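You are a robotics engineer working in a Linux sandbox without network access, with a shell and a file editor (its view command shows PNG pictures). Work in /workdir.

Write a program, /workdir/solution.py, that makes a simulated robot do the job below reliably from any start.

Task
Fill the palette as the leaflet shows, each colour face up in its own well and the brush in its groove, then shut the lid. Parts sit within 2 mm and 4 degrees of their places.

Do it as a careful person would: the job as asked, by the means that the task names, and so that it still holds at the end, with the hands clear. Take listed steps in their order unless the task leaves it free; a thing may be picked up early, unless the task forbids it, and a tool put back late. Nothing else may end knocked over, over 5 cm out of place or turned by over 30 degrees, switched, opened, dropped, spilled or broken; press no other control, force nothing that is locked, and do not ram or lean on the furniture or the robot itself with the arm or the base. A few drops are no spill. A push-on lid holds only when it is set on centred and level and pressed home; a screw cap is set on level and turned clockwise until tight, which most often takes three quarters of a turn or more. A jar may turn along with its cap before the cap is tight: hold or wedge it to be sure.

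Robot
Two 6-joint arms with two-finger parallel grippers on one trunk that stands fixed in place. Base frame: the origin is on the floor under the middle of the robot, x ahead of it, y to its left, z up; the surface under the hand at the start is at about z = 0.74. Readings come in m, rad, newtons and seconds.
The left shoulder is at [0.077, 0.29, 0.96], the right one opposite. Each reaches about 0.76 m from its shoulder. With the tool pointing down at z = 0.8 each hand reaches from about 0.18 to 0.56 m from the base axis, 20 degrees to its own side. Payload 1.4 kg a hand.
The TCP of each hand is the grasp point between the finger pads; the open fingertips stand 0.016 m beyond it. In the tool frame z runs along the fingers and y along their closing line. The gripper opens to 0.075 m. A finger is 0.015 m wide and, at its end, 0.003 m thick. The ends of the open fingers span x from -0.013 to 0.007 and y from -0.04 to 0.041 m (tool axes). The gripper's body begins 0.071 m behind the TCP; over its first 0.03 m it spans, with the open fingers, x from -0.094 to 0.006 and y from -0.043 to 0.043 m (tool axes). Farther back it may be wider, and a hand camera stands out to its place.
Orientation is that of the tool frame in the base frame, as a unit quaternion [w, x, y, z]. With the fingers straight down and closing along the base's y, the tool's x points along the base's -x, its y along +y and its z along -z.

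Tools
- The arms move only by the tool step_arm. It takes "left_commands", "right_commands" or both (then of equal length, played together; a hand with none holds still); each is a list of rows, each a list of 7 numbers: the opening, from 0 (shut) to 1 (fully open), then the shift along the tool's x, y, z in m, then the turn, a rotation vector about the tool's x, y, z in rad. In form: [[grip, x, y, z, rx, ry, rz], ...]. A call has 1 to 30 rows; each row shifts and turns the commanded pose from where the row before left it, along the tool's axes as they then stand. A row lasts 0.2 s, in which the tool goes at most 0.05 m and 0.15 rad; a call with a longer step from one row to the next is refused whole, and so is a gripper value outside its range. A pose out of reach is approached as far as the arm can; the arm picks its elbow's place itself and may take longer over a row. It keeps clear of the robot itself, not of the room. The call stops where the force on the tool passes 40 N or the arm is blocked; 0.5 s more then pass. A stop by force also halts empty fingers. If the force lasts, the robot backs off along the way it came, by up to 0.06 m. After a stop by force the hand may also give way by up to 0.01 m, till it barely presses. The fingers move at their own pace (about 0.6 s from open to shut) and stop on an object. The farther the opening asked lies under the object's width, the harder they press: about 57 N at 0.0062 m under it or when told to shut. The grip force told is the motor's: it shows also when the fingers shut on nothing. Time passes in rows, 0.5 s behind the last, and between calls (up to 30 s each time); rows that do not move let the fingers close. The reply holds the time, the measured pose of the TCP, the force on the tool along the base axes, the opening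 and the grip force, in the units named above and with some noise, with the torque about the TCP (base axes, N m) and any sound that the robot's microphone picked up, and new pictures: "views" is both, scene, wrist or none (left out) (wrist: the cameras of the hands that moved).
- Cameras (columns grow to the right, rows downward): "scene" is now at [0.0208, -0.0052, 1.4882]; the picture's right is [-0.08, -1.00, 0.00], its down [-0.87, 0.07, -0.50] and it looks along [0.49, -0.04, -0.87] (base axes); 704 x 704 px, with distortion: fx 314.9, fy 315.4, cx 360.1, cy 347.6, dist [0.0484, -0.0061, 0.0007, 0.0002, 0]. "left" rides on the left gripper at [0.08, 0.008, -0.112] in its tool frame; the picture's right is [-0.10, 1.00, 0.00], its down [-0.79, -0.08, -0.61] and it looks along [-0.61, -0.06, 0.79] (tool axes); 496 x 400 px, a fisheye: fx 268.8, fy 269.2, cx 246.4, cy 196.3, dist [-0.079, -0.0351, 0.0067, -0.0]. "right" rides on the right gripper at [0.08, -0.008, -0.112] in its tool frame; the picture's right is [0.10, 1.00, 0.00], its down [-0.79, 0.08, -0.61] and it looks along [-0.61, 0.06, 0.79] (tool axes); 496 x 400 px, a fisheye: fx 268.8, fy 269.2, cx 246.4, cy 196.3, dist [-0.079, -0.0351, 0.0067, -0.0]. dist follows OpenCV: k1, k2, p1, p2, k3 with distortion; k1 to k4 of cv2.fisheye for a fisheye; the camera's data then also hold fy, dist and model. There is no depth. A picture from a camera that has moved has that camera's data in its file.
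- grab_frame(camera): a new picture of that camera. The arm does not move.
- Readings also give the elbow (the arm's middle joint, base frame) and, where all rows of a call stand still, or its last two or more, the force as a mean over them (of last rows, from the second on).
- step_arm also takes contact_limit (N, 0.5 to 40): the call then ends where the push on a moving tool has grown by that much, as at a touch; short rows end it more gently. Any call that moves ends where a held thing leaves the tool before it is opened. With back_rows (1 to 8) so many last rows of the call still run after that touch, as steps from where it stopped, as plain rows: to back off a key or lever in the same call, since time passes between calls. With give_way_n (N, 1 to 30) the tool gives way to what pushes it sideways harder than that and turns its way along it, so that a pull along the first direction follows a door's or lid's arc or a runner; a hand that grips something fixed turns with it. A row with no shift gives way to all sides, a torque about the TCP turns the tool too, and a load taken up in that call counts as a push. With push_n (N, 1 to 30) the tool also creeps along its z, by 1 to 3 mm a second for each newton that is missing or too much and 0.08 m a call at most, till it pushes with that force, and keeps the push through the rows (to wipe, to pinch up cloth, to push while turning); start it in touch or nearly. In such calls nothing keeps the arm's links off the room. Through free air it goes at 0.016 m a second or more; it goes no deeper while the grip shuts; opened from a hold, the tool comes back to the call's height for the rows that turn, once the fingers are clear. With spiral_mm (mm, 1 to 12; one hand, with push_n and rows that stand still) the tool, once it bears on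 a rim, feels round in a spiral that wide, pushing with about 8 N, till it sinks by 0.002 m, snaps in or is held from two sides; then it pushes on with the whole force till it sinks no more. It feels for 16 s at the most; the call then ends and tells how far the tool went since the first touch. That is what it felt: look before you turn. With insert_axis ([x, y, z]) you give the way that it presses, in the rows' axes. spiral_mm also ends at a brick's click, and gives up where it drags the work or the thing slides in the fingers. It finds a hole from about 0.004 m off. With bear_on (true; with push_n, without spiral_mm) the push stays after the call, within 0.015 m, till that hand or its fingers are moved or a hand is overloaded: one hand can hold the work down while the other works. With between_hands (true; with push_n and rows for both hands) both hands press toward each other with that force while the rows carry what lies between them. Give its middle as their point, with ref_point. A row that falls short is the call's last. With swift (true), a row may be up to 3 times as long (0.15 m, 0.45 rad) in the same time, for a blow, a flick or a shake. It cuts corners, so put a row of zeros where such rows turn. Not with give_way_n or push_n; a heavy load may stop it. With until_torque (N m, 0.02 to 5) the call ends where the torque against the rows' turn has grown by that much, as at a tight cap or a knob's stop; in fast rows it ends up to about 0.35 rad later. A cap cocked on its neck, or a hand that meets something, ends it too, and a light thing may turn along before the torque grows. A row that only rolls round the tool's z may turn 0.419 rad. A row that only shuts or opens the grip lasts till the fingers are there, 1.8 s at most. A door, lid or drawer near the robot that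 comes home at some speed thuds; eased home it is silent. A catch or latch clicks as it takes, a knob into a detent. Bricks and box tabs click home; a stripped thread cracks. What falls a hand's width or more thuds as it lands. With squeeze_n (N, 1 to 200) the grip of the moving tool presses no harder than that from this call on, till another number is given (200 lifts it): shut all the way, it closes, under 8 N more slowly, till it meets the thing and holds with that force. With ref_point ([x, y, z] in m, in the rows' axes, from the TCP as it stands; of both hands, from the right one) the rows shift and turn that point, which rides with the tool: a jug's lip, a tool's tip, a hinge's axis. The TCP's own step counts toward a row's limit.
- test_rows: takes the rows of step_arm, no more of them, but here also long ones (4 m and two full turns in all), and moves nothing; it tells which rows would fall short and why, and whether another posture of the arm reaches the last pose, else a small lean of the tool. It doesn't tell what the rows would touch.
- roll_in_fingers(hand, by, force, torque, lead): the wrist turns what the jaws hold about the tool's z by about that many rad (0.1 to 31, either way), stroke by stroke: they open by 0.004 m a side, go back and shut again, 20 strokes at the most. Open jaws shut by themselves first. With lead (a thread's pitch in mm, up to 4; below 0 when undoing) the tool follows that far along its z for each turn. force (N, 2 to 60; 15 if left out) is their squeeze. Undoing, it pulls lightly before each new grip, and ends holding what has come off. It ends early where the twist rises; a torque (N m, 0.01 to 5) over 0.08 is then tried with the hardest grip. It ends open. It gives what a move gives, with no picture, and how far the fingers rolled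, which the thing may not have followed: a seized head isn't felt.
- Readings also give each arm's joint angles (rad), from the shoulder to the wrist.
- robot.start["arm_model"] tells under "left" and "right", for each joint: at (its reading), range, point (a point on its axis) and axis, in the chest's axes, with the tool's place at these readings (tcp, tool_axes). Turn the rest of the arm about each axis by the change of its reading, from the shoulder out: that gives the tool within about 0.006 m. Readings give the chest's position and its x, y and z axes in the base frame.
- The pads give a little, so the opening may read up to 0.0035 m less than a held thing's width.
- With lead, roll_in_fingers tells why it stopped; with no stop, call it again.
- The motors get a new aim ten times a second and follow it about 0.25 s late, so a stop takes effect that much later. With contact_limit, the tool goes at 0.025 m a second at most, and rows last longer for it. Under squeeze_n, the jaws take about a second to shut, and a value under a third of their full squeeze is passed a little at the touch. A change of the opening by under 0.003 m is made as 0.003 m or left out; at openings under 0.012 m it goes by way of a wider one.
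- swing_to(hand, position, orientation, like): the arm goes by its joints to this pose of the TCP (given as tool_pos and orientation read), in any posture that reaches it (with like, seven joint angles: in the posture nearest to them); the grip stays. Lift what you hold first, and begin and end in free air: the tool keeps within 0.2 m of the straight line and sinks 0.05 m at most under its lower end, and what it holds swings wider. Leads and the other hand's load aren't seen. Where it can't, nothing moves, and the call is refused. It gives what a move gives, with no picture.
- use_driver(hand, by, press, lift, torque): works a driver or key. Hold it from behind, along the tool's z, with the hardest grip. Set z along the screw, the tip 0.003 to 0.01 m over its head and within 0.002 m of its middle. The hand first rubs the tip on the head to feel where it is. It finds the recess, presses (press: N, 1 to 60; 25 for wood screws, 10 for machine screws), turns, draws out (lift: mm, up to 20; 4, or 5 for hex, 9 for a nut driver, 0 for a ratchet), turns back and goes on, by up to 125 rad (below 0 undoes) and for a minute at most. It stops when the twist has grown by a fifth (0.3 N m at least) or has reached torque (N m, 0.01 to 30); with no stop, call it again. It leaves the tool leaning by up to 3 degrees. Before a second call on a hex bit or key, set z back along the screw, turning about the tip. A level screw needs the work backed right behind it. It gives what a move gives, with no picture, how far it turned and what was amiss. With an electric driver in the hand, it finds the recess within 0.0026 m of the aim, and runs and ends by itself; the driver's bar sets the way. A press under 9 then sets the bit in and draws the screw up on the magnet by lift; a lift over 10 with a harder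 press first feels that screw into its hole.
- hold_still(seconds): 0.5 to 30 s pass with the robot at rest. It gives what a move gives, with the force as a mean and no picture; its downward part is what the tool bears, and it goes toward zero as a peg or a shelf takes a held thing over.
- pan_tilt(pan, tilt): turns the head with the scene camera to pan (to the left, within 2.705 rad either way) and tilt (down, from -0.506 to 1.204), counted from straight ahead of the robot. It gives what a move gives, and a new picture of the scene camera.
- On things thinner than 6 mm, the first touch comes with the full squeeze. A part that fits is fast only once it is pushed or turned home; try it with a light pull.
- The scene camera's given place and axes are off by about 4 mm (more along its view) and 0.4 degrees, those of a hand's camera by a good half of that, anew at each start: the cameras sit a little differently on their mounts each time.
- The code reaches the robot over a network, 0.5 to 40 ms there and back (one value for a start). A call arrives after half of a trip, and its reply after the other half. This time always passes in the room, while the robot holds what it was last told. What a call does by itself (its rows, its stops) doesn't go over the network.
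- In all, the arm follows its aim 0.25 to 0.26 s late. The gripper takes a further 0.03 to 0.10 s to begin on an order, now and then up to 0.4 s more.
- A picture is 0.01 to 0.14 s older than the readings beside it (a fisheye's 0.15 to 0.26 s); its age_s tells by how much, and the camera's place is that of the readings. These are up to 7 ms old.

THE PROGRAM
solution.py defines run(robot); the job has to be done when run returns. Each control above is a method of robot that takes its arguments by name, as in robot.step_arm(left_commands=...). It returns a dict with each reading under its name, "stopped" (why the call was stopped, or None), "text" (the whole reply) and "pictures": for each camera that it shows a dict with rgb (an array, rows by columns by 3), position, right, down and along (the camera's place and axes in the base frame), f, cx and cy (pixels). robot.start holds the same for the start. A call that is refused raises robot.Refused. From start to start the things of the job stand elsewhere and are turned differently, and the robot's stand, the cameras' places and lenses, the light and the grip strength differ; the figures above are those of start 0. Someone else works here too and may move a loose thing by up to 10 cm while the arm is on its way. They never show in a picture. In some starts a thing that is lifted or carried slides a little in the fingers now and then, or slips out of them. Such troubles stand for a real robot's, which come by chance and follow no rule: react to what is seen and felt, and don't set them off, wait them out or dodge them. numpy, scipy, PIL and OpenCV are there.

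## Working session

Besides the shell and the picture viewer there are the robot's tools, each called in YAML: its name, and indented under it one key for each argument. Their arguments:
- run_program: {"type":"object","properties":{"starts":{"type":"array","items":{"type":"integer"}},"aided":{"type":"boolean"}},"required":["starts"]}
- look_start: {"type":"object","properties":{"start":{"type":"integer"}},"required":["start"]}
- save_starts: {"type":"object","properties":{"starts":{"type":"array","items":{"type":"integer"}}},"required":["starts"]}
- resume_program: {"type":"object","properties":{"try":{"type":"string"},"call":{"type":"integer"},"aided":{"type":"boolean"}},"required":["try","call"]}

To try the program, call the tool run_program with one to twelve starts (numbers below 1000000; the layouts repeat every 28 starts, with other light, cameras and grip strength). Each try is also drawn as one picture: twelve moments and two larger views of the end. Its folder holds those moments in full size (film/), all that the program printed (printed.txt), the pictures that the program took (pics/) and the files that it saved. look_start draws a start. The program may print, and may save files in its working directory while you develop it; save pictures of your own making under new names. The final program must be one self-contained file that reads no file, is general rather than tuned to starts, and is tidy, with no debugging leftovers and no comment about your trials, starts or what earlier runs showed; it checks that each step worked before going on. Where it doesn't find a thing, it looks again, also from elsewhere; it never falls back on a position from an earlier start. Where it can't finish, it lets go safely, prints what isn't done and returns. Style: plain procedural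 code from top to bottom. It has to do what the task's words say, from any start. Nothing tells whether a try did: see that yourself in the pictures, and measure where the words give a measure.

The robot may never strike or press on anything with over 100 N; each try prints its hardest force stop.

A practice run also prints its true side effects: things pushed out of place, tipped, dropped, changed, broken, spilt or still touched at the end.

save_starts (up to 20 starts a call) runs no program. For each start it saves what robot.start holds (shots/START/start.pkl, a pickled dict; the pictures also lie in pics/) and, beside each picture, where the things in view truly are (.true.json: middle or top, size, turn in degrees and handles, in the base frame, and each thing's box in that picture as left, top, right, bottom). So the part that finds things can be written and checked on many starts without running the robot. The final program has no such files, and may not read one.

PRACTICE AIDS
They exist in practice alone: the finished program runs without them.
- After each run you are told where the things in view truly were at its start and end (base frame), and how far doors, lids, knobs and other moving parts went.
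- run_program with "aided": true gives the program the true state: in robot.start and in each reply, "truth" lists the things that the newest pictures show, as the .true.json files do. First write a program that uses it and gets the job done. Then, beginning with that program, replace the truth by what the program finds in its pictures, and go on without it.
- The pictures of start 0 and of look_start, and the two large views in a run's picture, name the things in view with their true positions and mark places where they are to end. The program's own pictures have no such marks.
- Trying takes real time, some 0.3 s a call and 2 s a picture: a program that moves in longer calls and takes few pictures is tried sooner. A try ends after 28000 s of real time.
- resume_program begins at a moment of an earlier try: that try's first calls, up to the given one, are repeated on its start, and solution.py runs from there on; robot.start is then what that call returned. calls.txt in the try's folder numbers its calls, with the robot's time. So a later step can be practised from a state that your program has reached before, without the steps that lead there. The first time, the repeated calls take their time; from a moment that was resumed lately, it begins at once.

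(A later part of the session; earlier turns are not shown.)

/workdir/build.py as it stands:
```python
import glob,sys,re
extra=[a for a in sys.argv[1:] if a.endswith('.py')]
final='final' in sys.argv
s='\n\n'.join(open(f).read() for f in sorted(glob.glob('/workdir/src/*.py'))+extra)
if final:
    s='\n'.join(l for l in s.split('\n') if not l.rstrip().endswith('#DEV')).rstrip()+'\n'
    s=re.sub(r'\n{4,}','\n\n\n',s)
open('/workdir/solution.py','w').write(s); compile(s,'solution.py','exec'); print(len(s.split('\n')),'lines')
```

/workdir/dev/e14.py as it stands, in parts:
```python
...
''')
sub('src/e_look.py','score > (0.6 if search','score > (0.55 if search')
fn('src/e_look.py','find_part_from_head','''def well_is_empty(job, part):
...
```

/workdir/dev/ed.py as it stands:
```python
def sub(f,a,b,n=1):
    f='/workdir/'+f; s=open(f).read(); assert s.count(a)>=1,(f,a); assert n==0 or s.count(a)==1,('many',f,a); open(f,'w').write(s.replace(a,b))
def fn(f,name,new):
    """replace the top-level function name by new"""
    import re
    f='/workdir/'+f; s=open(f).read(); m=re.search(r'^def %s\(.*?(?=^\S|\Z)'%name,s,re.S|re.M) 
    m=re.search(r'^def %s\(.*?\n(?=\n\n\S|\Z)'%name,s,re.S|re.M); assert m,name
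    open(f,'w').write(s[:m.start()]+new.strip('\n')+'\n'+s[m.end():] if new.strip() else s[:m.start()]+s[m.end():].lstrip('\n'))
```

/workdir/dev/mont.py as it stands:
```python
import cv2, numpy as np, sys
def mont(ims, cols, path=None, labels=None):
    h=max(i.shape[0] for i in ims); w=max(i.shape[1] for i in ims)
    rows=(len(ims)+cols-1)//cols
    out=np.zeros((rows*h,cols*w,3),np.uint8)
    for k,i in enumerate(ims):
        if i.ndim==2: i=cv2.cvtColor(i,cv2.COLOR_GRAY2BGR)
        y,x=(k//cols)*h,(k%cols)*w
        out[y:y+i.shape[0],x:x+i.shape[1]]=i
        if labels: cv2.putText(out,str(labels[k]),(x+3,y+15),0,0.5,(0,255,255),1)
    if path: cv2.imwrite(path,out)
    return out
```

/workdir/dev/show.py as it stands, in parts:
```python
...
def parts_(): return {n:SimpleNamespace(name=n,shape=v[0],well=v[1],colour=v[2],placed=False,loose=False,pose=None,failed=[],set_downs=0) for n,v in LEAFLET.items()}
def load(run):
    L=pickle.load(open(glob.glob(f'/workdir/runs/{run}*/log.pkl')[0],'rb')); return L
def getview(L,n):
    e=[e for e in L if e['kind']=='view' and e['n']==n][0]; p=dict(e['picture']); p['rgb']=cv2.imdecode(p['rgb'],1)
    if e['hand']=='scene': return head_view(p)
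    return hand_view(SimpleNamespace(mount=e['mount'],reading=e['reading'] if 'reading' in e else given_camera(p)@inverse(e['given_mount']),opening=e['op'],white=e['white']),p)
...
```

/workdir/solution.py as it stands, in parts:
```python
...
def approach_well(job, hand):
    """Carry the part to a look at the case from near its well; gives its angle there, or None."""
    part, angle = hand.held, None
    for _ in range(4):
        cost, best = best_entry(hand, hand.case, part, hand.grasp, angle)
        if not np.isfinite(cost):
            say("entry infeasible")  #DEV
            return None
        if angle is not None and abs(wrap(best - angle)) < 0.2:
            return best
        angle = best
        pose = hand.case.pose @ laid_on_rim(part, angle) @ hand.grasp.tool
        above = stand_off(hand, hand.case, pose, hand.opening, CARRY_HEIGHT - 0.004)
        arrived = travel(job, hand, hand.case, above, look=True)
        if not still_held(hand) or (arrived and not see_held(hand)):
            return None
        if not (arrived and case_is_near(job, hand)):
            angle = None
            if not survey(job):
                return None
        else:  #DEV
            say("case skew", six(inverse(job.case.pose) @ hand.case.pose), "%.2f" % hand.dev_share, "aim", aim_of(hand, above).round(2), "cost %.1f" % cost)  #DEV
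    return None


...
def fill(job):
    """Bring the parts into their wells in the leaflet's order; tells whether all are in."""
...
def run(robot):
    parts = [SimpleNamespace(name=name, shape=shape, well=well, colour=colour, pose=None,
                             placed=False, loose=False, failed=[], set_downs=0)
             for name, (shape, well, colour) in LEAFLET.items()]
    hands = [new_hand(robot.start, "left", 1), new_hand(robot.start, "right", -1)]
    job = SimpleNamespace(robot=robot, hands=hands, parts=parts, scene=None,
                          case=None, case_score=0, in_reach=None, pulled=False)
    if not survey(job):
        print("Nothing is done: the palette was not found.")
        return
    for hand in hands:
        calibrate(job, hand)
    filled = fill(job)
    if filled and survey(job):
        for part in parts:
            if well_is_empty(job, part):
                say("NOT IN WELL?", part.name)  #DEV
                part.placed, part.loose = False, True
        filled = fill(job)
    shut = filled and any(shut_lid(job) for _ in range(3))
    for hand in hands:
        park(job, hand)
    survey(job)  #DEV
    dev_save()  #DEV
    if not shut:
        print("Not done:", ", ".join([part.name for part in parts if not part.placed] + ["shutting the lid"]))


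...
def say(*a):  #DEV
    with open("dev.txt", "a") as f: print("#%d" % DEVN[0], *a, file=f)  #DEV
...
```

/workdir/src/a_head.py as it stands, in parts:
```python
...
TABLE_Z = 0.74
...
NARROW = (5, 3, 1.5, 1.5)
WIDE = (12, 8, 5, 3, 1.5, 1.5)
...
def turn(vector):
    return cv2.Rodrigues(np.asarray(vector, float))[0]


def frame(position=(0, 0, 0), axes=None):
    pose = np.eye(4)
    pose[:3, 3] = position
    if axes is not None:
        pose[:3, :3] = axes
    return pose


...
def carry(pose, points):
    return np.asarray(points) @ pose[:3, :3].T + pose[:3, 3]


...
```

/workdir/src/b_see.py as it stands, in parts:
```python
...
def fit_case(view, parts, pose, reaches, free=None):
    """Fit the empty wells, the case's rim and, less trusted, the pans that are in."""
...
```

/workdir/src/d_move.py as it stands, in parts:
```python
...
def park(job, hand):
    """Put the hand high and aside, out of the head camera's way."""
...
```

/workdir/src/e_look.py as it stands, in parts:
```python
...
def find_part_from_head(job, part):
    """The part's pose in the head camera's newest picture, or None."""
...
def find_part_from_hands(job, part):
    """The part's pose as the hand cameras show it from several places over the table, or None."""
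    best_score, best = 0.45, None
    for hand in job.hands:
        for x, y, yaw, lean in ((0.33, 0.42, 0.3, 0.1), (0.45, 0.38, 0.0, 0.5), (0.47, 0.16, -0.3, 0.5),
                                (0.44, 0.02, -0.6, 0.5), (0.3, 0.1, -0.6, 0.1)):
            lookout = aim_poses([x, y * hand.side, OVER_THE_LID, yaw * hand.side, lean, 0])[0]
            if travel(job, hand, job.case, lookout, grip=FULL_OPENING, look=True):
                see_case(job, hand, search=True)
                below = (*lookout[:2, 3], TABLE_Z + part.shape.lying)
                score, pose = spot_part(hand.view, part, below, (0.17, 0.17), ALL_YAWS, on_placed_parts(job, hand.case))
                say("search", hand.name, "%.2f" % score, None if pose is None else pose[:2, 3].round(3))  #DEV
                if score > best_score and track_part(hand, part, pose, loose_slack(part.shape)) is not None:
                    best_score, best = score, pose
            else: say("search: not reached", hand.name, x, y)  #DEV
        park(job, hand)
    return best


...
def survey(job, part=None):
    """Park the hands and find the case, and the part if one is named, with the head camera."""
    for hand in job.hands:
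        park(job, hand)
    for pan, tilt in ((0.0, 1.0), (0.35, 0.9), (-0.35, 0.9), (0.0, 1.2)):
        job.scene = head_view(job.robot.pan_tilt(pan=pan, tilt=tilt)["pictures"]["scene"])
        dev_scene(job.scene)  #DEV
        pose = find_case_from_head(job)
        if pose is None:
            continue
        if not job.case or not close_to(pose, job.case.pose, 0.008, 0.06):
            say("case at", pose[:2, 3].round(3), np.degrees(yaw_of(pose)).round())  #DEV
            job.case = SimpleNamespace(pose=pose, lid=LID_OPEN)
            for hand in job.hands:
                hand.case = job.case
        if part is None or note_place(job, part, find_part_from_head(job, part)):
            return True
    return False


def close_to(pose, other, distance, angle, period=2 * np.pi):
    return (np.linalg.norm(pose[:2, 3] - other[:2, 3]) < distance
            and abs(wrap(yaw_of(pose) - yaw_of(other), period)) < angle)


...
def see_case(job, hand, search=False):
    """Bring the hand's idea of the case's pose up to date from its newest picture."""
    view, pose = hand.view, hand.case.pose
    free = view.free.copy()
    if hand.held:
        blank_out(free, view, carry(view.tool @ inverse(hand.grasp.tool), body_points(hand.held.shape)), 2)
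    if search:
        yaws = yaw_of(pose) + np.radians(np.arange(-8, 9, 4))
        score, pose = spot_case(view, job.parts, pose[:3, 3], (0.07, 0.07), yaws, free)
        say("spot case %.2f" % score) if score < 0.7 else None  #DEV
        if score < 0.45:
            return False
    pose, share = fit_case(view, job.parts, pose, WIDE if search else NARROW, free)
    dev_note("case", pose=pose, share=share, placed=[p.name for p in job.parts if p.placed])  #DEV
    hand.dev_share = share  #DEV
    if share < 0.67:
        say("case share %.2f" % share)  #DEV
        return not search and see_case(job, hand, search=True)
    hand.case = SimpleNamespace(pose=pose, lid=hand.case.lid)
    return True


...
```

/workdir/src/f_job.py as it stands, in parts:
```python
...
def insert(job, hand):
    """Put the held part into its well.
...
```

View /workdir/view/a.png

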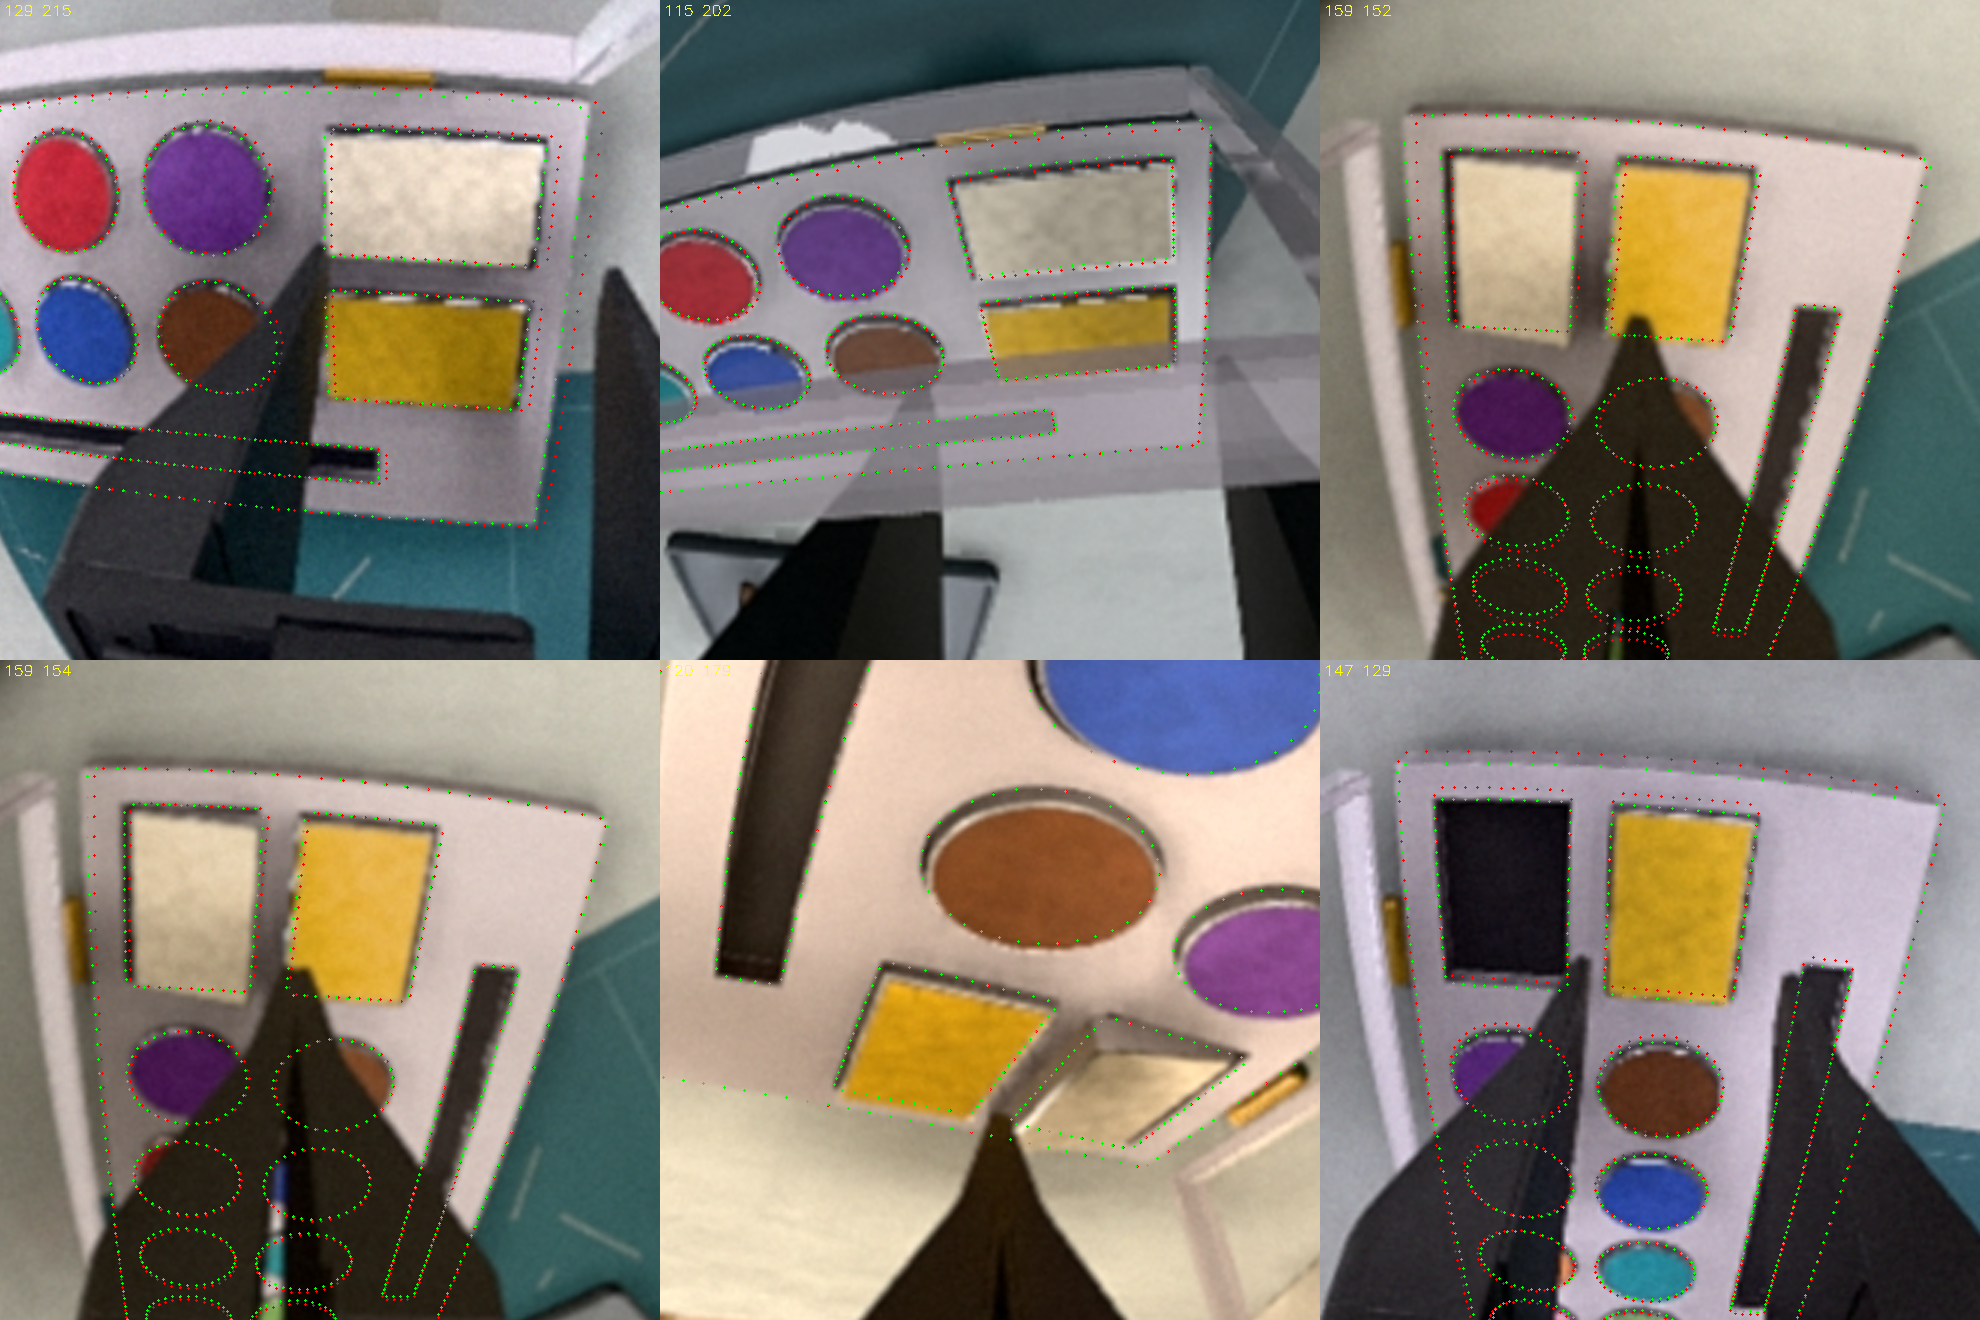

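```bash
cd /workdir && cat > dev/t16.py <<'E'
import sys; sys.path.insert(0,'dev')
from show import *
import os,re,time
rng=np.random.default_rng(0); R=[]; G=[]
for f in sorted(glob.glob('runs/025*/log.pkl')):
    L=pickle.load(open(f,'rb')); txt=open(os.path.dirname(f)+'/dev.txt').read().splitlines()
    ev=[(int(l.split()[0][1:]),l.split()[1]) for l in txt if l.split()[1] in ('released','==')]
    last={}
    for e in L:
        if e['kind']=='case': last[e['n']]=e
    ns=[n for n in last if n<200 and [w for m,w in ev if m<n][-1:]==['released'] and last[n]['placed']]
    for n in rng.choice(ns,14):
        e=last[n]; v=getview(L,n); P=parts_()
        for x in e['placed'][:-1]: P[x].placed=True
        P[e['placed'][-1]].loose=True; w=[*P[e['placed'][-1]].well,0]
        t=time.time(); q,s=fit_case(v,P.values(),e['pose'],NARROW); dt=time.time()-t
        for k in range(4):
            g=q@frame(rng.normal(size=3)*[.004,.004,.003]*(1+k),turn(rng.normal(size=3)*[.02,.02,.04]))
            a,sa=fit_case(v,P.values(),g,WIDE if k else NARROW); b,sb=a,sa
            if sa<.93: b,sb=max((a,sa),fit_case(v,P.values(),a,WIDE),key=lambda x:x[1])
            R.append([(np.linalg.norm(carry(x,w)-carry(q,w))*1000,y) for x,y in ((a,sa),(b,sb))])
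R=np.array(R); print(dt,len(R))
for i in (0,1):
    for lo,hi in ((0,.4),(.4,.5),(.5,.58),(.58,.67),(.67,.8),(.8,.93),(.93,1.1)):
        m=(R[:,i,1]>=lo)&(R[:,i,1]<hi); print(i,lo,hi,m.sum(),np.percentile(R[m,i,0],[10,50,90,100]).round(1) if m.any() else '')
E
time python dev/t16.py
```

```text
0.06668281555175781 672
0 0 0.4 238 [ 9.7 21.5 36.6 52.4]
0 0.4 0.5 47 [ 7.  19.5 36.7 49.2]
0 0.5 0.58 15 [ 4.8 16.6 32.  34.3]
0 0.58 0.67 18 [ 2.6  9.8 40.2 40.9]
0 0.67 0.8 11 [ 0.2  1.5 39.9 42.1]
0 0.8 0.93 62 [0.  0.  0.9 1.4]
0 0.93 1.1 281 [0.  0.  0.1 3.3]
1 0 0.4 171 [14.3 26.2 41.5 53.6]
1 0.4 0.5 38 [12.3 24.3 37.6 49.2]
1 0.5 0.58 14 [10.4 28.7 34.7 40.5]
1 0.58 0.67 18 [ 9.7 23.9 40.6 41.1]
1 0.67 0.8 3 [39.1 39.9 41.7 42.1]
1 0.8 0.93 84 [0.  0.  0.1 1.1]
1 0.93 1.1 344 [0.  0.  0.1 3.3]
real	1m54.408s
user	1m52.827s
sys	0m0.435s
```

```bash
cd /workdir && cat > dev/e15.py <<'E'
import sys; sys.path.insert(0,'dev')
from ed import *
sub('src/e_look.py','''    pose, share = fit_case(view, job.parts, pose, WIDE if search else NARROW, free)
''','''    pose, share = fit_case(view, job.parts, pose, WIDE if search else NARROW, free)
    if share < 0.93:
        pose, share = max((pose, share), fit_case(view, job.parts, pose, WIDE, free), key=lambda fit: fit[1])
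''')
sub('src/e_look.py','''    if share < 0.67:
''','''    found_again = search and close_to(pose, hand.case.pose, 0.006, 0.05)
    if share < (0.55 if found_again else 0.67):
''')
E
python dev/e15.py; python build.py; cat > /tmp/dev_search.py <<'E'
E
cp solution.py /tmp/sol_full.py
python - <<'E'
s=open('/workdir/solution.py').read()
a='''    filled = fill(job)
    if filled and survey(job):'''
b='''    survey(job)
    for part in parts[8:]+parts[:2]:
        say("HEAD", find_part_from_head(job, part)[:2,3].round(3))
        t=time.process_time(); p=find_part_from_hands(job, part); say("HANDS", part.name, None if p is None else p[:2,3].round(3), time.process_time()-t)
    return
'''
open('/workdir/solution.py','w').write(s.replace(a,b+a))
E
```

```text
1791 lines
```

run_program:
  starts: [170,171,178]
  aided: true

```text
start 170: the program ran to its end; ended at 201 s after 72 calls; force stops 0; side effects: none; picture: runs/026_start170/film.png
truly, at the start (base frame, m): palette case middle [0.478, 0.01, 0.745], turned -3.0 degrees; round colour pan middle [0.459, 0.268, 0.748], turned -83.0 degrees; round colour pan middle [0.546, -0.293, 0.748], turned -98.0 degrees; round colour pan middle [0.535, 0.21, 0.748], turned -83.0 degrees; round colour pan middle [0.476, 0.134, 0.748], turned -83.0 degrees; round colour pan middle [0.467, 0.201, 0.748], turned -83.0 degrees; round colour pan middle [0.526, 0.277, 0.748], turned -83.0 degrees; round colour pan middle [0.569, -0.229, 0.748], turned 58.0 degrees; round colour pan middle [0.543, 0.142, 0.748], turned -83.0 degrees; oblong powder pan middle [0.464, -0.386, 0.748], turned -98.0 degrees; oblong powder pan middle [0.534, -0.38, 0.748], turned -98.0 degrees; double-ended brush middle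 [0.48, -0.259, 0.756], turned -98.0 degrees; palette lid middle [0.482, 0.102, 0.81], turned to 108.7 degrees (shut 0.0, open 108.0); pressed pan tray middle [0.501, 0.205, 0.745], turned -83.0 degrees; pan and brush tray middle [0.51, -0.306, 0.748], turned -98.0 degrees; face cloth middle [0.546, 0.466, 0.758], its own corners [[0.644, 0.554, 0.756], [0.455, 0.555, 0.747], [0.446, 0.403, 0.747], [0.644, 0.376, 0.751]], 39% lying open
truly, at the end (base frame, m): palette case middle [0.478, 0.01, 0.745], turned -3.0 degrees; round colour pan middle [0.459, 0.268, 0.748], turned -83.0 degrees; round colour pan middle [0.546, -0.293, 0.748], turned -98.0 degrees; round colour pan middle [0.535, 0.21, 0.748], turned -83.0 degrees; round colour pan middle [0.476, 0.134, 0.748], turned -83.0 degrees; round colour pan middle [0.467, 0.201, 0.748], turned -83.0 degrees; round colour pan middle [0.526, 0.277, 0.748], turned -83.0 degrees; round colour pan middle [0.569, -0.229, 0.748], turned 58.0 degrees; round colour pan middle [0.543, 0.142, 0.748], turned -83.0 degrees; oblong powder pan middle [0.464, -0.386, 0.748], turned -98.0 degrees; oblong powder pan middle [0.534, -0.38, 0.748], turned -98.0 degrees; double-ended brush middle [0.48, -0.259, 0.756], turned -98.0 degrees; face cloth middle [0.546, 0.466, 0.758], its own corners [[0.644, 0.554, 0.756], [0.455, 0.555, 0.747], [0.446, 0.403, 0.747], [0.644, 0.376, 0.751]], 39% lying open; face cloth tray middle [0.545, 0.465, 0.76], turned -90.0 degrees; pan and brush tray middle [0.51, -0.306, 0.748], turned -98.0 degrees; pressed pan tray middle [0.501, 0.205, 0.745], turned -83.0 degrees
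truly, parts that move: palette lid turns from 0 (shut) to 108 (open) degrees: 108.7 at the start, 108.7 to 108.7 on the way, 108.7 at the end

start 171: the program ran to its end; ended at 199 s after 72 calls; force stops 0; side effects: none; picture: runs/026_start171/film.png
truly, at the start (base frame, m): palette case middle [0.489, 0.101, 0.745], turned 22.0 degrees; round colour pan middle [0.469, 0.44, 0.748], turned -88.0 degrees; round colour pan middle [0.547, -0.138, 0.748], turned -86.0 degrees; round colour pan middle [0.539, 0.374, 0.748], turned -88.0 degrees; round colour pan middle [0.474, 0.304, 0.748], turned -88.0 degrees; round colour pan middle [0.471, 0.372, 0.748], turned -88.0 degrees; round colour pan middle [0.537, 0.442, 0.748], turned -88.0 degrees; round colour pan middle [0.542, -0.071, 0.748], turned -86.0 degrees; round colour pan middle [0.541, 0.306, 0.748], turned -88.0 degrees; oblong powder pan middle [0.485, -0.245, 0.748], turned -86.0 degrees; oblong powder pan middle [0.553, -0.225, 0.748], turned -86.0 degrees; double-ended brush middle [0.475, -0.118, 0.756], turned -86.0 degrees; pan and brush tray middle [0.514, -0.158, 0.748], turned -86.0 degrees; pressed pan tray middle [0.505, 0.373, 0.745], turned -88.0 degrees; face cloth middle [0.546, 0.616, 0.758], its own corners [[0.644, 0.704, 0.756], [0.455, 0.705, 0.747], [0.446, 0.553, 0.747], [0.644, 0.526, 0.751]], 39% lying open; face cloth tray middle [0.545, 0.615, 0.76], turned -90.0 degrees
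truly, at the end (base frame, m): palette case middle [0.489, 0.101, 0.745], turned 22.0 degrees; round colour pan middle [0.469, 0.44, 0.748], turned -88.0 degrees; round colour pan middle [0.547, -0.138, 0.748], turned -86.0 degrees; round colour pan middle [0.539, 0.374, 0.748], turned -88.0 degrees; round colour pan middle [0.474, 0.304, 0.748], turned -88.0 degrees; round colour pan middle [0.471, 0.372, 0.748], turned -88.0 degrees; round colour pan middle [0.537, 0.442, 0.748], turned -88.0 degrees; round colour pan middle [0.542, -0.071, 0.748], turned -86.0 degrees; round colour pan middle [0.541, 0.306, 0.748], turned -88.0 degrees; oblong powder pan middle [0.485, -0.245, 0.748], turned -86.0 degrees; oblong powder pan middle [0.553, -0.225, 0.748], turned -86.0 degrees; double-ended brush middle [0.475, -0.118, 0.756], turned -86.0 degrees; pressed pan tray middle [0.505, 0.373, 0.745], turned -88.0 degrees; palette lid middle [0.454, 0.185, 0.81], turned to 108.7 degrees (shut 0.0, open 108.0); face cloth middle [0.546, 0.616, 0.758], its own corners [[0.644, 0.704, 0.756], [0.455, 0.705, 0.747], [0.446, 0.553, 0.747], [0.644, 0.526, 0.751]], 39% lying open; face cloth tray middle [0.545, 0.615, 0.76], turned -90.0 degrees
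truly, parts that move: palette lid turns from 0 (shut) to 108 (open) degrees: 108.7 at the start, 108.7 to 108.7 on the way, 108.7 at the end

start 178: the program ran to its end; ended at 201 s after 72 calls; force stops 0; side effects: none; picture: runs/026_start178/film.png
truly, at the start (base frame, m): palette case middle [0.478, 0.019, 0.745], turned 1.0 degrees; round colour pan middle [0.468, 0.354, 0.748], turned -88.0 degrees; round colour pan middle [0.548, -0.24, 0.748], turned -88.0 degrees; round colour pan middle [0.537, 0.288, 0.748], turned -88.0 degrees; round colour pan middle [0.471, 0.218, 0.748], turned -88.0 degrees; round colour pan middle [0.469, 0.286, 0.748], turned -88.0 degrees; round colour pan middle [0.535, 0.356, 0.748], turned -88.0 degrees; round colour pan middle [0.526, -0.182, 0.748], turned 167.0 degrees; round colour pan middle [0.539, 0.22, 0.748], turned -88.0 degrees; oblong powder pan middle [0.482, -0.345, 0.748], turned -88.0 degrees; oblong powder pan middle [0.55, -0.328, 0.748], turned -88.0 degrees; double-ended brush middle [0.477, -0.217, 0.756], turned -88.0 degrees; pan and brush tray middle [0.514, -0.259, 0.748], turned -88.0 degrees; face cloth middle [0.546, 0.516, 0.758], its own corners [[0.644, 0.604, 0.756], [0.455, 0.605, 0.747], [0.446, 0.453, 0.747], [0.644, 0.426, 0.751]], 39% lying open; face cloth tray middle [0.545, 0.515, 0.76], turned -90.0 degrees; pressed pan tray middle [0.503, 0.287, 0.745], turned -88.0 degrees
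truly, at the end (base frame, m): palette case middle [0.478, 0.019, 0.745], turned 1.0 degrees; round colour pan middle [0.468, 0.354, 0.748], turned -88.0 degrees; round colour pan middle [0.548, -0.24, 0.748], turned -88.0 degrees; round colour pan middle [0.537, 0.288, 0.748], turned -88.0 degrees; round colour pan middle [0.471, 0.218, 0.748], turned -88.0 degrees; round colour pan middle [0.469, 0.286, 0.748], turned -88.0 degrees; round colour pan middle [0.535, 0.356, 0.748], turned -88.0 degrees; round colour pan middle [0.526, -0.182, 0.748], turned 167.0 degrees; round colour pan middle [0.539, 0.22, 0.748], turned -88.0 degrees; oblong powder pan middle [0.482, -0.345, 0.748], turned -88.0 degrees; oblong powder pan middle [0.55, -0.328, 0.748], turned -88.0 degrees; double-ended brush middle [0.477, -0.217, 0.756], turned -88.0 degrees; face cloth middle [0.546, 0.516, 0.758], its own corners [[0.644, 0.604, 0.756], [0.455, 0.605, 0.747], [0.446, 0.453, 0.747], [0.644, 0.426, 0.751]], 39% lying open; face cloth tray middle [0.545, 0.515, 0.76], turned -90.0 degrees; pressed pan tray middle [0.503, 0.287, 0.745], turned -88.0 degrees; pan and brush tray middle [0.514, -0.259, 0.748], turned -88.0 degrees
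truly, parts that move: palette lid turns from 0 (shut) to 108 (open) degrees: 108.7 at the start, 108.7 to 108.7 on the way, 108.7 at the end
```

```bash
cd /workdir && for s in 170 171 178; do echo == $s; grep -E "HEAD|HANDS|search|FIT" runs/026_start$s/dev.txt | awk '{$1="";print}' | tr '\n' ';' | sed 's/; HEAD/\nHEAD/g; s/search //g'; echo; done; python dev/show.py 026_start171 "list(range(9,19))" 1
```

```text
== 170
 HEAD [ 0.54 -0.374]; left 0.00 None; left 0.00 [0.505 0.37 ]; left 0.37 [0.636 0.026]; left 0.38 [0.607 0.127]; left 0.05 [0.417 0.058]; right 0.08 [ 0.468 -0.316]; right 0.98 [ 0.535 -0.38 ]; right 0.11 [ 0.476 -0.204]; right 0.12 [0.406 0.074]; right 0.07 [ 0.472 -0.197]; HANDS yellow [ 0.535 -0.38 ] 9.450909441
HEAD [ 0.47 -0.38]; left 0.61 [0.476 0.536]; FIT cream 1 [0.23 0.58 0.48]; left 0.66 [0.498 0.449]; FIT cream 0 [0.41 0.29 0.41]; left 0.24 [0.557 0.059]; left 0.26 [0.407 0.02 ]; left 0.49 [0.462 0.259]; right 0.39 [ 0.459 -0.383]; right 0.83 [ 0.465 -0.386]; right 0.24 [ 0.393 -0.02 ]; right 0.28 [ 0.401 -0.014]; right 0.48 [0.162 0.071]; HANDS cream [ 0.465 -0.386] 10.773350414
HEAD [ 0.486 -0.252]; left 0.35 [0.484 0.442]; left 0.52 [0.471 0.513]; FIT brush 0 [0.55 0.55 0.62]; left 0.43 [0.472 0.29 ]; left 0.10 [0.517 0.175]; left 0.19 [0.449 0.25 ]; right 0.94 [ 0.475 -0.254]; right 0.94 [ 0.476 -0.259]; right 0.94 [ 0.482 -0.258]; right 0.00 [ 0.372 -0.024]; right 0.29 [ 0.471 -0.267]; HANDS brush [ 0.475 -0.254] 7.885485673999998
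HEAD [0.484 0.136]; left 0.00 None; left 0.00 None; left 0.98 [0.485 0.125]; left 0.14 [0.478 0.138]; left 0.16 [0.471 0.127]; right 0.00 None; right 0.00 None; right 0.00 None; right 0.96 [0.474 0.138]; right 0.00 None; HANDS purple [0.485 0.125] 3.312126626999998
HEAD [0.542 0.216]; left 0.10 [0.481 0.469]; left 0.95 [0.543 0.213]; left 0.98 [0.545 0.205]; left 0.09 [0.544 0.19 ]; left 0.00 None; right 0.00 [ 0.467 -0.299]; right 0.00 [ 0.545 -0.292]; right 0.00 [ 0.476 -0.243]; right 0.00 None; right 0.00 [ 0.471 -0.267]; HANDS red [0.545 0.205] 3.401498703999998;
== 171
 HEAD [ 0.546 -0.228]; left 0.00 None; left 0.00 None; left 0.33 [0.545 0.206]; left 0.07 [ 0.469 -0.07 ]; left 0.05 [ 0.456 -0.055]; right 0.00 None; right 0.94 [ 0.553 -0.216]; right 0.98 [ 0.54 -0.221]; right 0.13 [ 0.448 -0.07 ]; right 0.13 [ 0.465 -0.079]; HANDS yellow [ 0.54 -0.221] 9.620419873
HEAD [ 0.48 -0.248]; left 0.39 [0.434 0.572]; left 0.28 [0.463 0.437]; left 0.25 [0.512 0.176]; left 0.37 [ 0.478 -0.103]; left 0.35 [0.166 0.028]; right 0.27 [ 0.491 -0.251]; right 0.50 [ 0.484 -0.237]; right 0.92 [ 0.476 -0.24 ]; right 0.28 [ 0.461 -0.097]; right 0.49 [0.157 0.07 ]; HANDS cream [ 0.476 -0.24 ] 10.667337503000002
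HEAD [ 0.468 -0.122]; left 0.33 [0.491 0.546]; left 0.50 [0.569 0.54 ]; FIT brush 0 [0.6 0.6 0.59]; left 0.08 [0.52 0.329]; left 0.85 [ 0.472 -0.114]; left 0.49 [ 0.467 -0.071]; right 0.00 [ 0.167 -0.587]; right 0.00 [ 0.551 -0.549]; right 0.91 [ 0.469 -0.114]; right 0.85 [ 0.466 -0.117]; right 0.89 [ 0.459 -0.12 ]; HANDS brush [ 0.469 -0.114] 7.722868084000002
HEAD [0.468 0.3 ]; left 0.92 [0.464 0.309]; left 0.93 [0.468 0.304]; left 0.49 [0.469 0.302]; left 0.00 None; left 0.00 None; right 0.00 None; right 0.00 None; right 0.00 None; right 0.00 None; right 0.00 None; HANDS purple [0.468 0.304] 3.230716946000001
HEAD [0.534 0.37 ]; left 0.02 [0.469 0.547]; left 0.91 [0.53 0.375]; left 0.00 None; left 0.01 [ 0.541 -0.128]; left 0.00 None; right 0.00 None; right 0.00 None; right 0.00 [ 0.47 -0.166]; right 0.00 [ 0.451 -0.08 ]; right 0.00 [ 0.461 -0.086]; HANDS red [0.53 0.375] 3.2276502520000037;
== 178
 HEAD [ 0.558 -0.324]; left 0.00 [0.458 0.494]; left 0.00 [0.565 0.422]; left 0.36 [0.614 0.057]; left 0.15 [0.607 0.149]; left 0.06 [0.408 0.056]; right 0.06 [ 0.461 -0.266]; right 0.91 [ 0.535 -0.327]; right 0.95 [ 0.552 -0.327]; right 0.08 [0.53 0.073]; right 0.09 [ 0.468 -0.266]; HANDS yellow [ 0.552 -0.327] 9.450916081999999
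HEAD [ 0.49 -0.342]; left 0.66 [0.462 0.349]; FIT cream 0 [0.32 0.46 0.4 ]; left 0.61 [0.472 0.367]; FIT cream 0 [0.31 0.29 0.28]; left 0.23 [0.389 0.008]; left 0.25 [0.5 0.146]; left 0.61 [0.165 0.031]; FIT cream 1 [0.62 0.81 0.59]; right 0.53 [ 0.467 -0.335]; right 0.57 [ 0.471 -0.347]; right 0.26 [ 0.479 -0.201]; right 0.27 [0.527 0.073]; right 0.58 [0.15 0.053]; HANDS cream [0.165 0.031] 10.764133555999997
HEAD [ 0.482 -0.216]; left 0.35 [0.458 0.354]; left 0.48 [0.543 0.456]; FIT brush 0 [0.37 0.37 0.38]; left 0.08 [0.58 0.278]; left 0.07 [ 0.465 -0.147]; left 0.00 [ 0.366 -0.044]; right 0.38 [ 0.46 -0.252]; right 0.90 [ 0.458 -0.222]; right 0.94 [ 0.475 -0.222]; right 0.00 [ 0.382 -0.002]; right 0.89 [ 0.471 -0.212]; HANDS brush [ 0.475 -0.222] 7.966149440000002
HEAD [0.478 0.222]; left 0.00 [0.443 0.544]; left 0.88 [0.453 0.237]; left 0.98 [0.488 0.223]; left 0.00 None; left 0.00 [0.471 0.195]; right 0.00 None; right 0.00 None; right 0.00 None; right 0.00 None; right 0.00 None; HANDS purple [0.488 0.223] 3.382737552000002
HEAD [0.544 0.292]; left 0.19 [0.502 0.273]; left 0.91 [0.527 0.294]; left 0.97 [0.568 0.29 ]; left 0.00 None; left 0.00 None; right 0.00 [ 0.485 -0.261]; right 0.01 [ 0.527 -0.243]; right 0.00 [ 0.469 -0.271]; right 0.00 None; right 0.00 [ 0.465 -0.174]; HANDS red [0.568 0.29 ] 3.454943678999996;
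```

View /workdir/view/a.png

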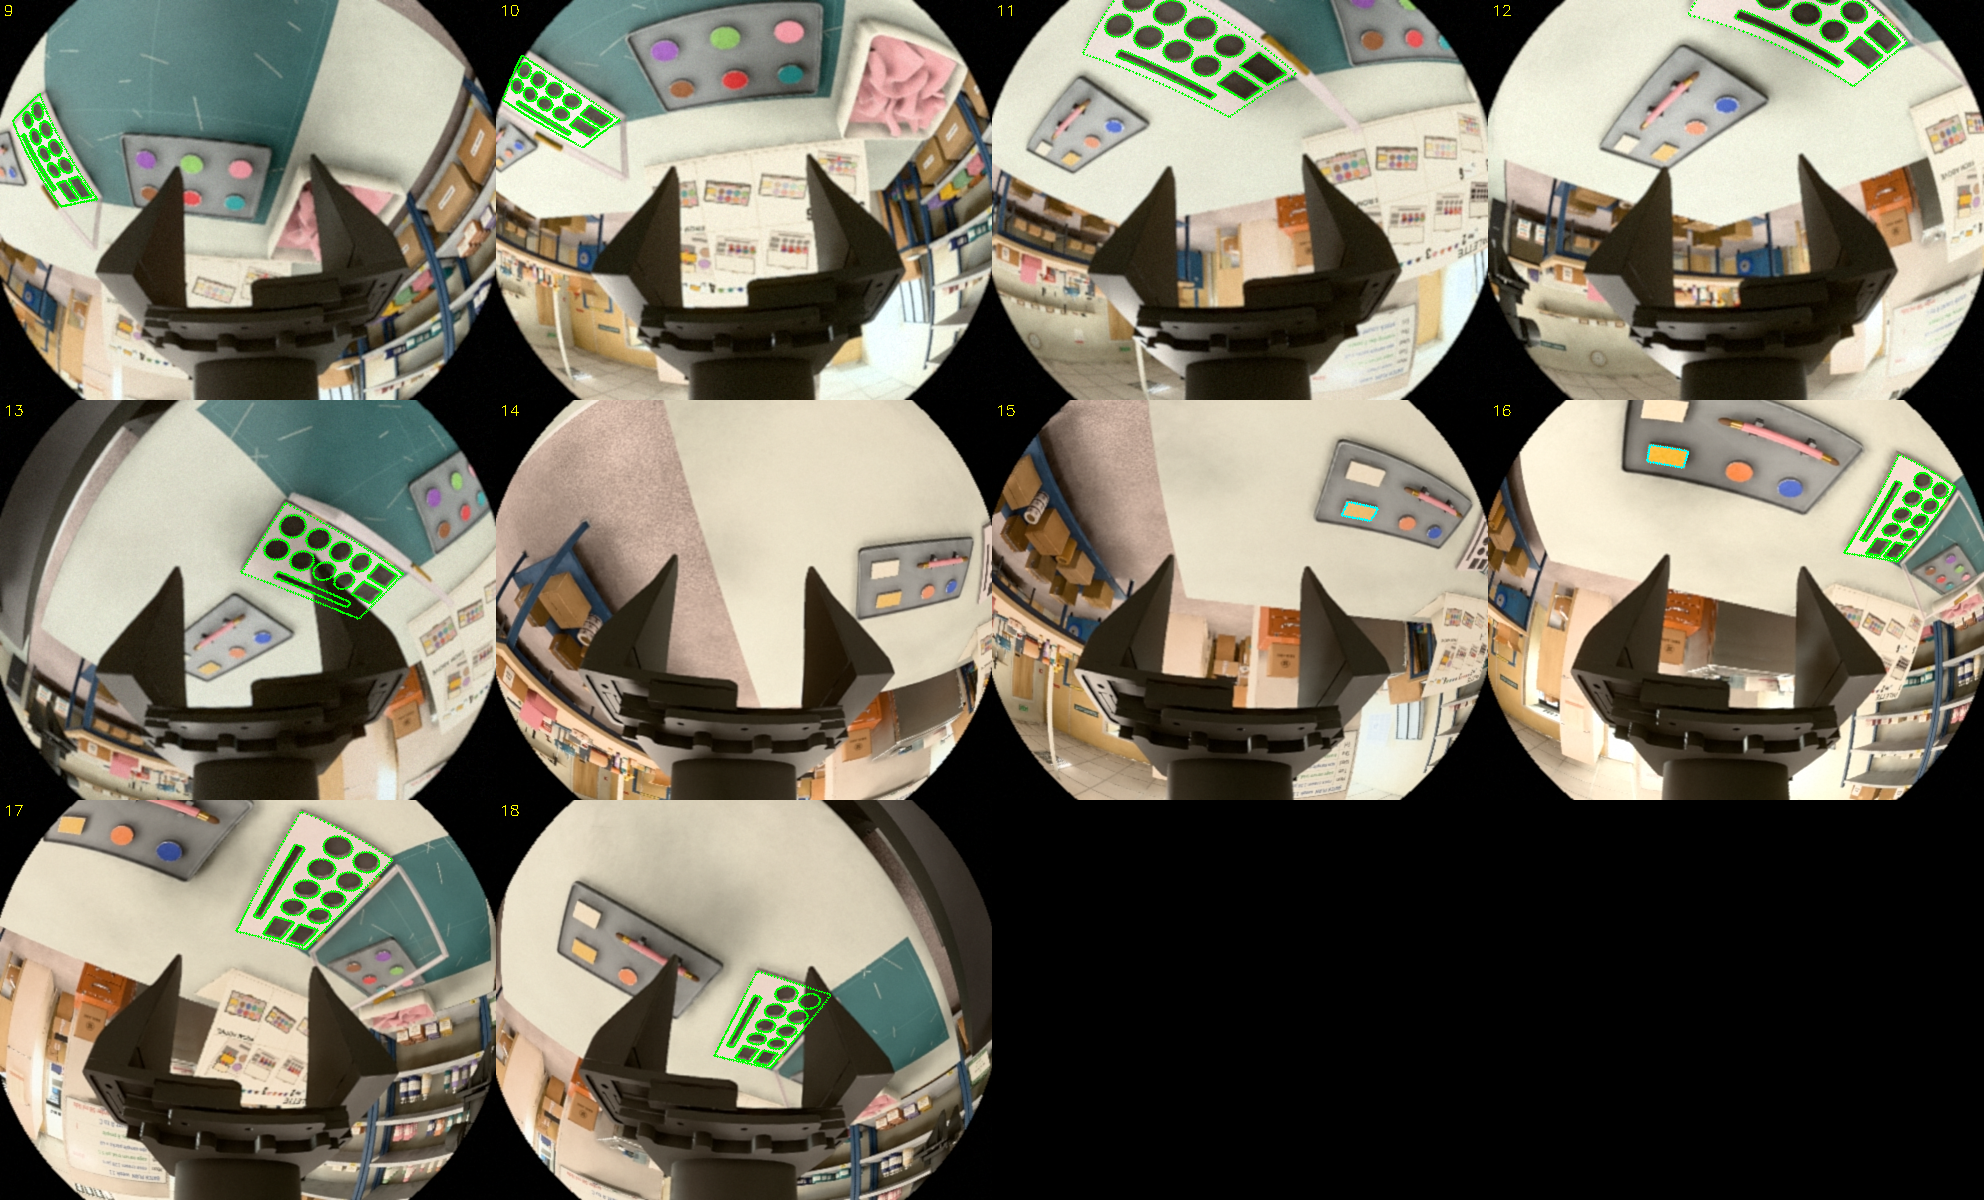

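```bash
cd /workdir && cat > dev/e16.py <<'E'
import sys; sys.path.insert(0,'dev')
from ed import *
sub('src/e_look.py','''                below = (*lookout[:2, 3], TABLE_Z + part.shape.lying)
''','''                below = (max(x, 0.38), y * hand.side, TABLE_Z + part.shape.lying)
''')
sub('src/e_look.py','''        park(job, hand)
    return best
''','''        hand.case = job.case
        park(job, hand)
    return best
''')
E
python dev/e16.py; python build.py; cat dev/sum.sh
```

```text
1792 lines
#!/bin/bash
# usage: sum.sh RUNNO : one-screen summary of the irregular events
for d in runs/$1_start*; do
  echo "--- $d goes $(grep -c ' == ' $d/dev.txt) stops $(grep -c 'stop \[' $d/dev.txt) pushes $(grep -c ' push ' $d/dev.txt) $(cat $d/printed.txt | head -3 | cut -c1-150)"
  grep -E "infeas|NO |BAD|SLIP|STOP|no plan|  ! |PULL|NOT" $d/dev.txt | grep -v "heard: click" | cut -c1-140
  grep "seated?" $d/dev.txt | grep -vE "TRUTH \[[^]]* -1\.\] tilt 0|brush.*TRUTH \[[^]]* -?0\.\]" | cut -c1-170
done
```

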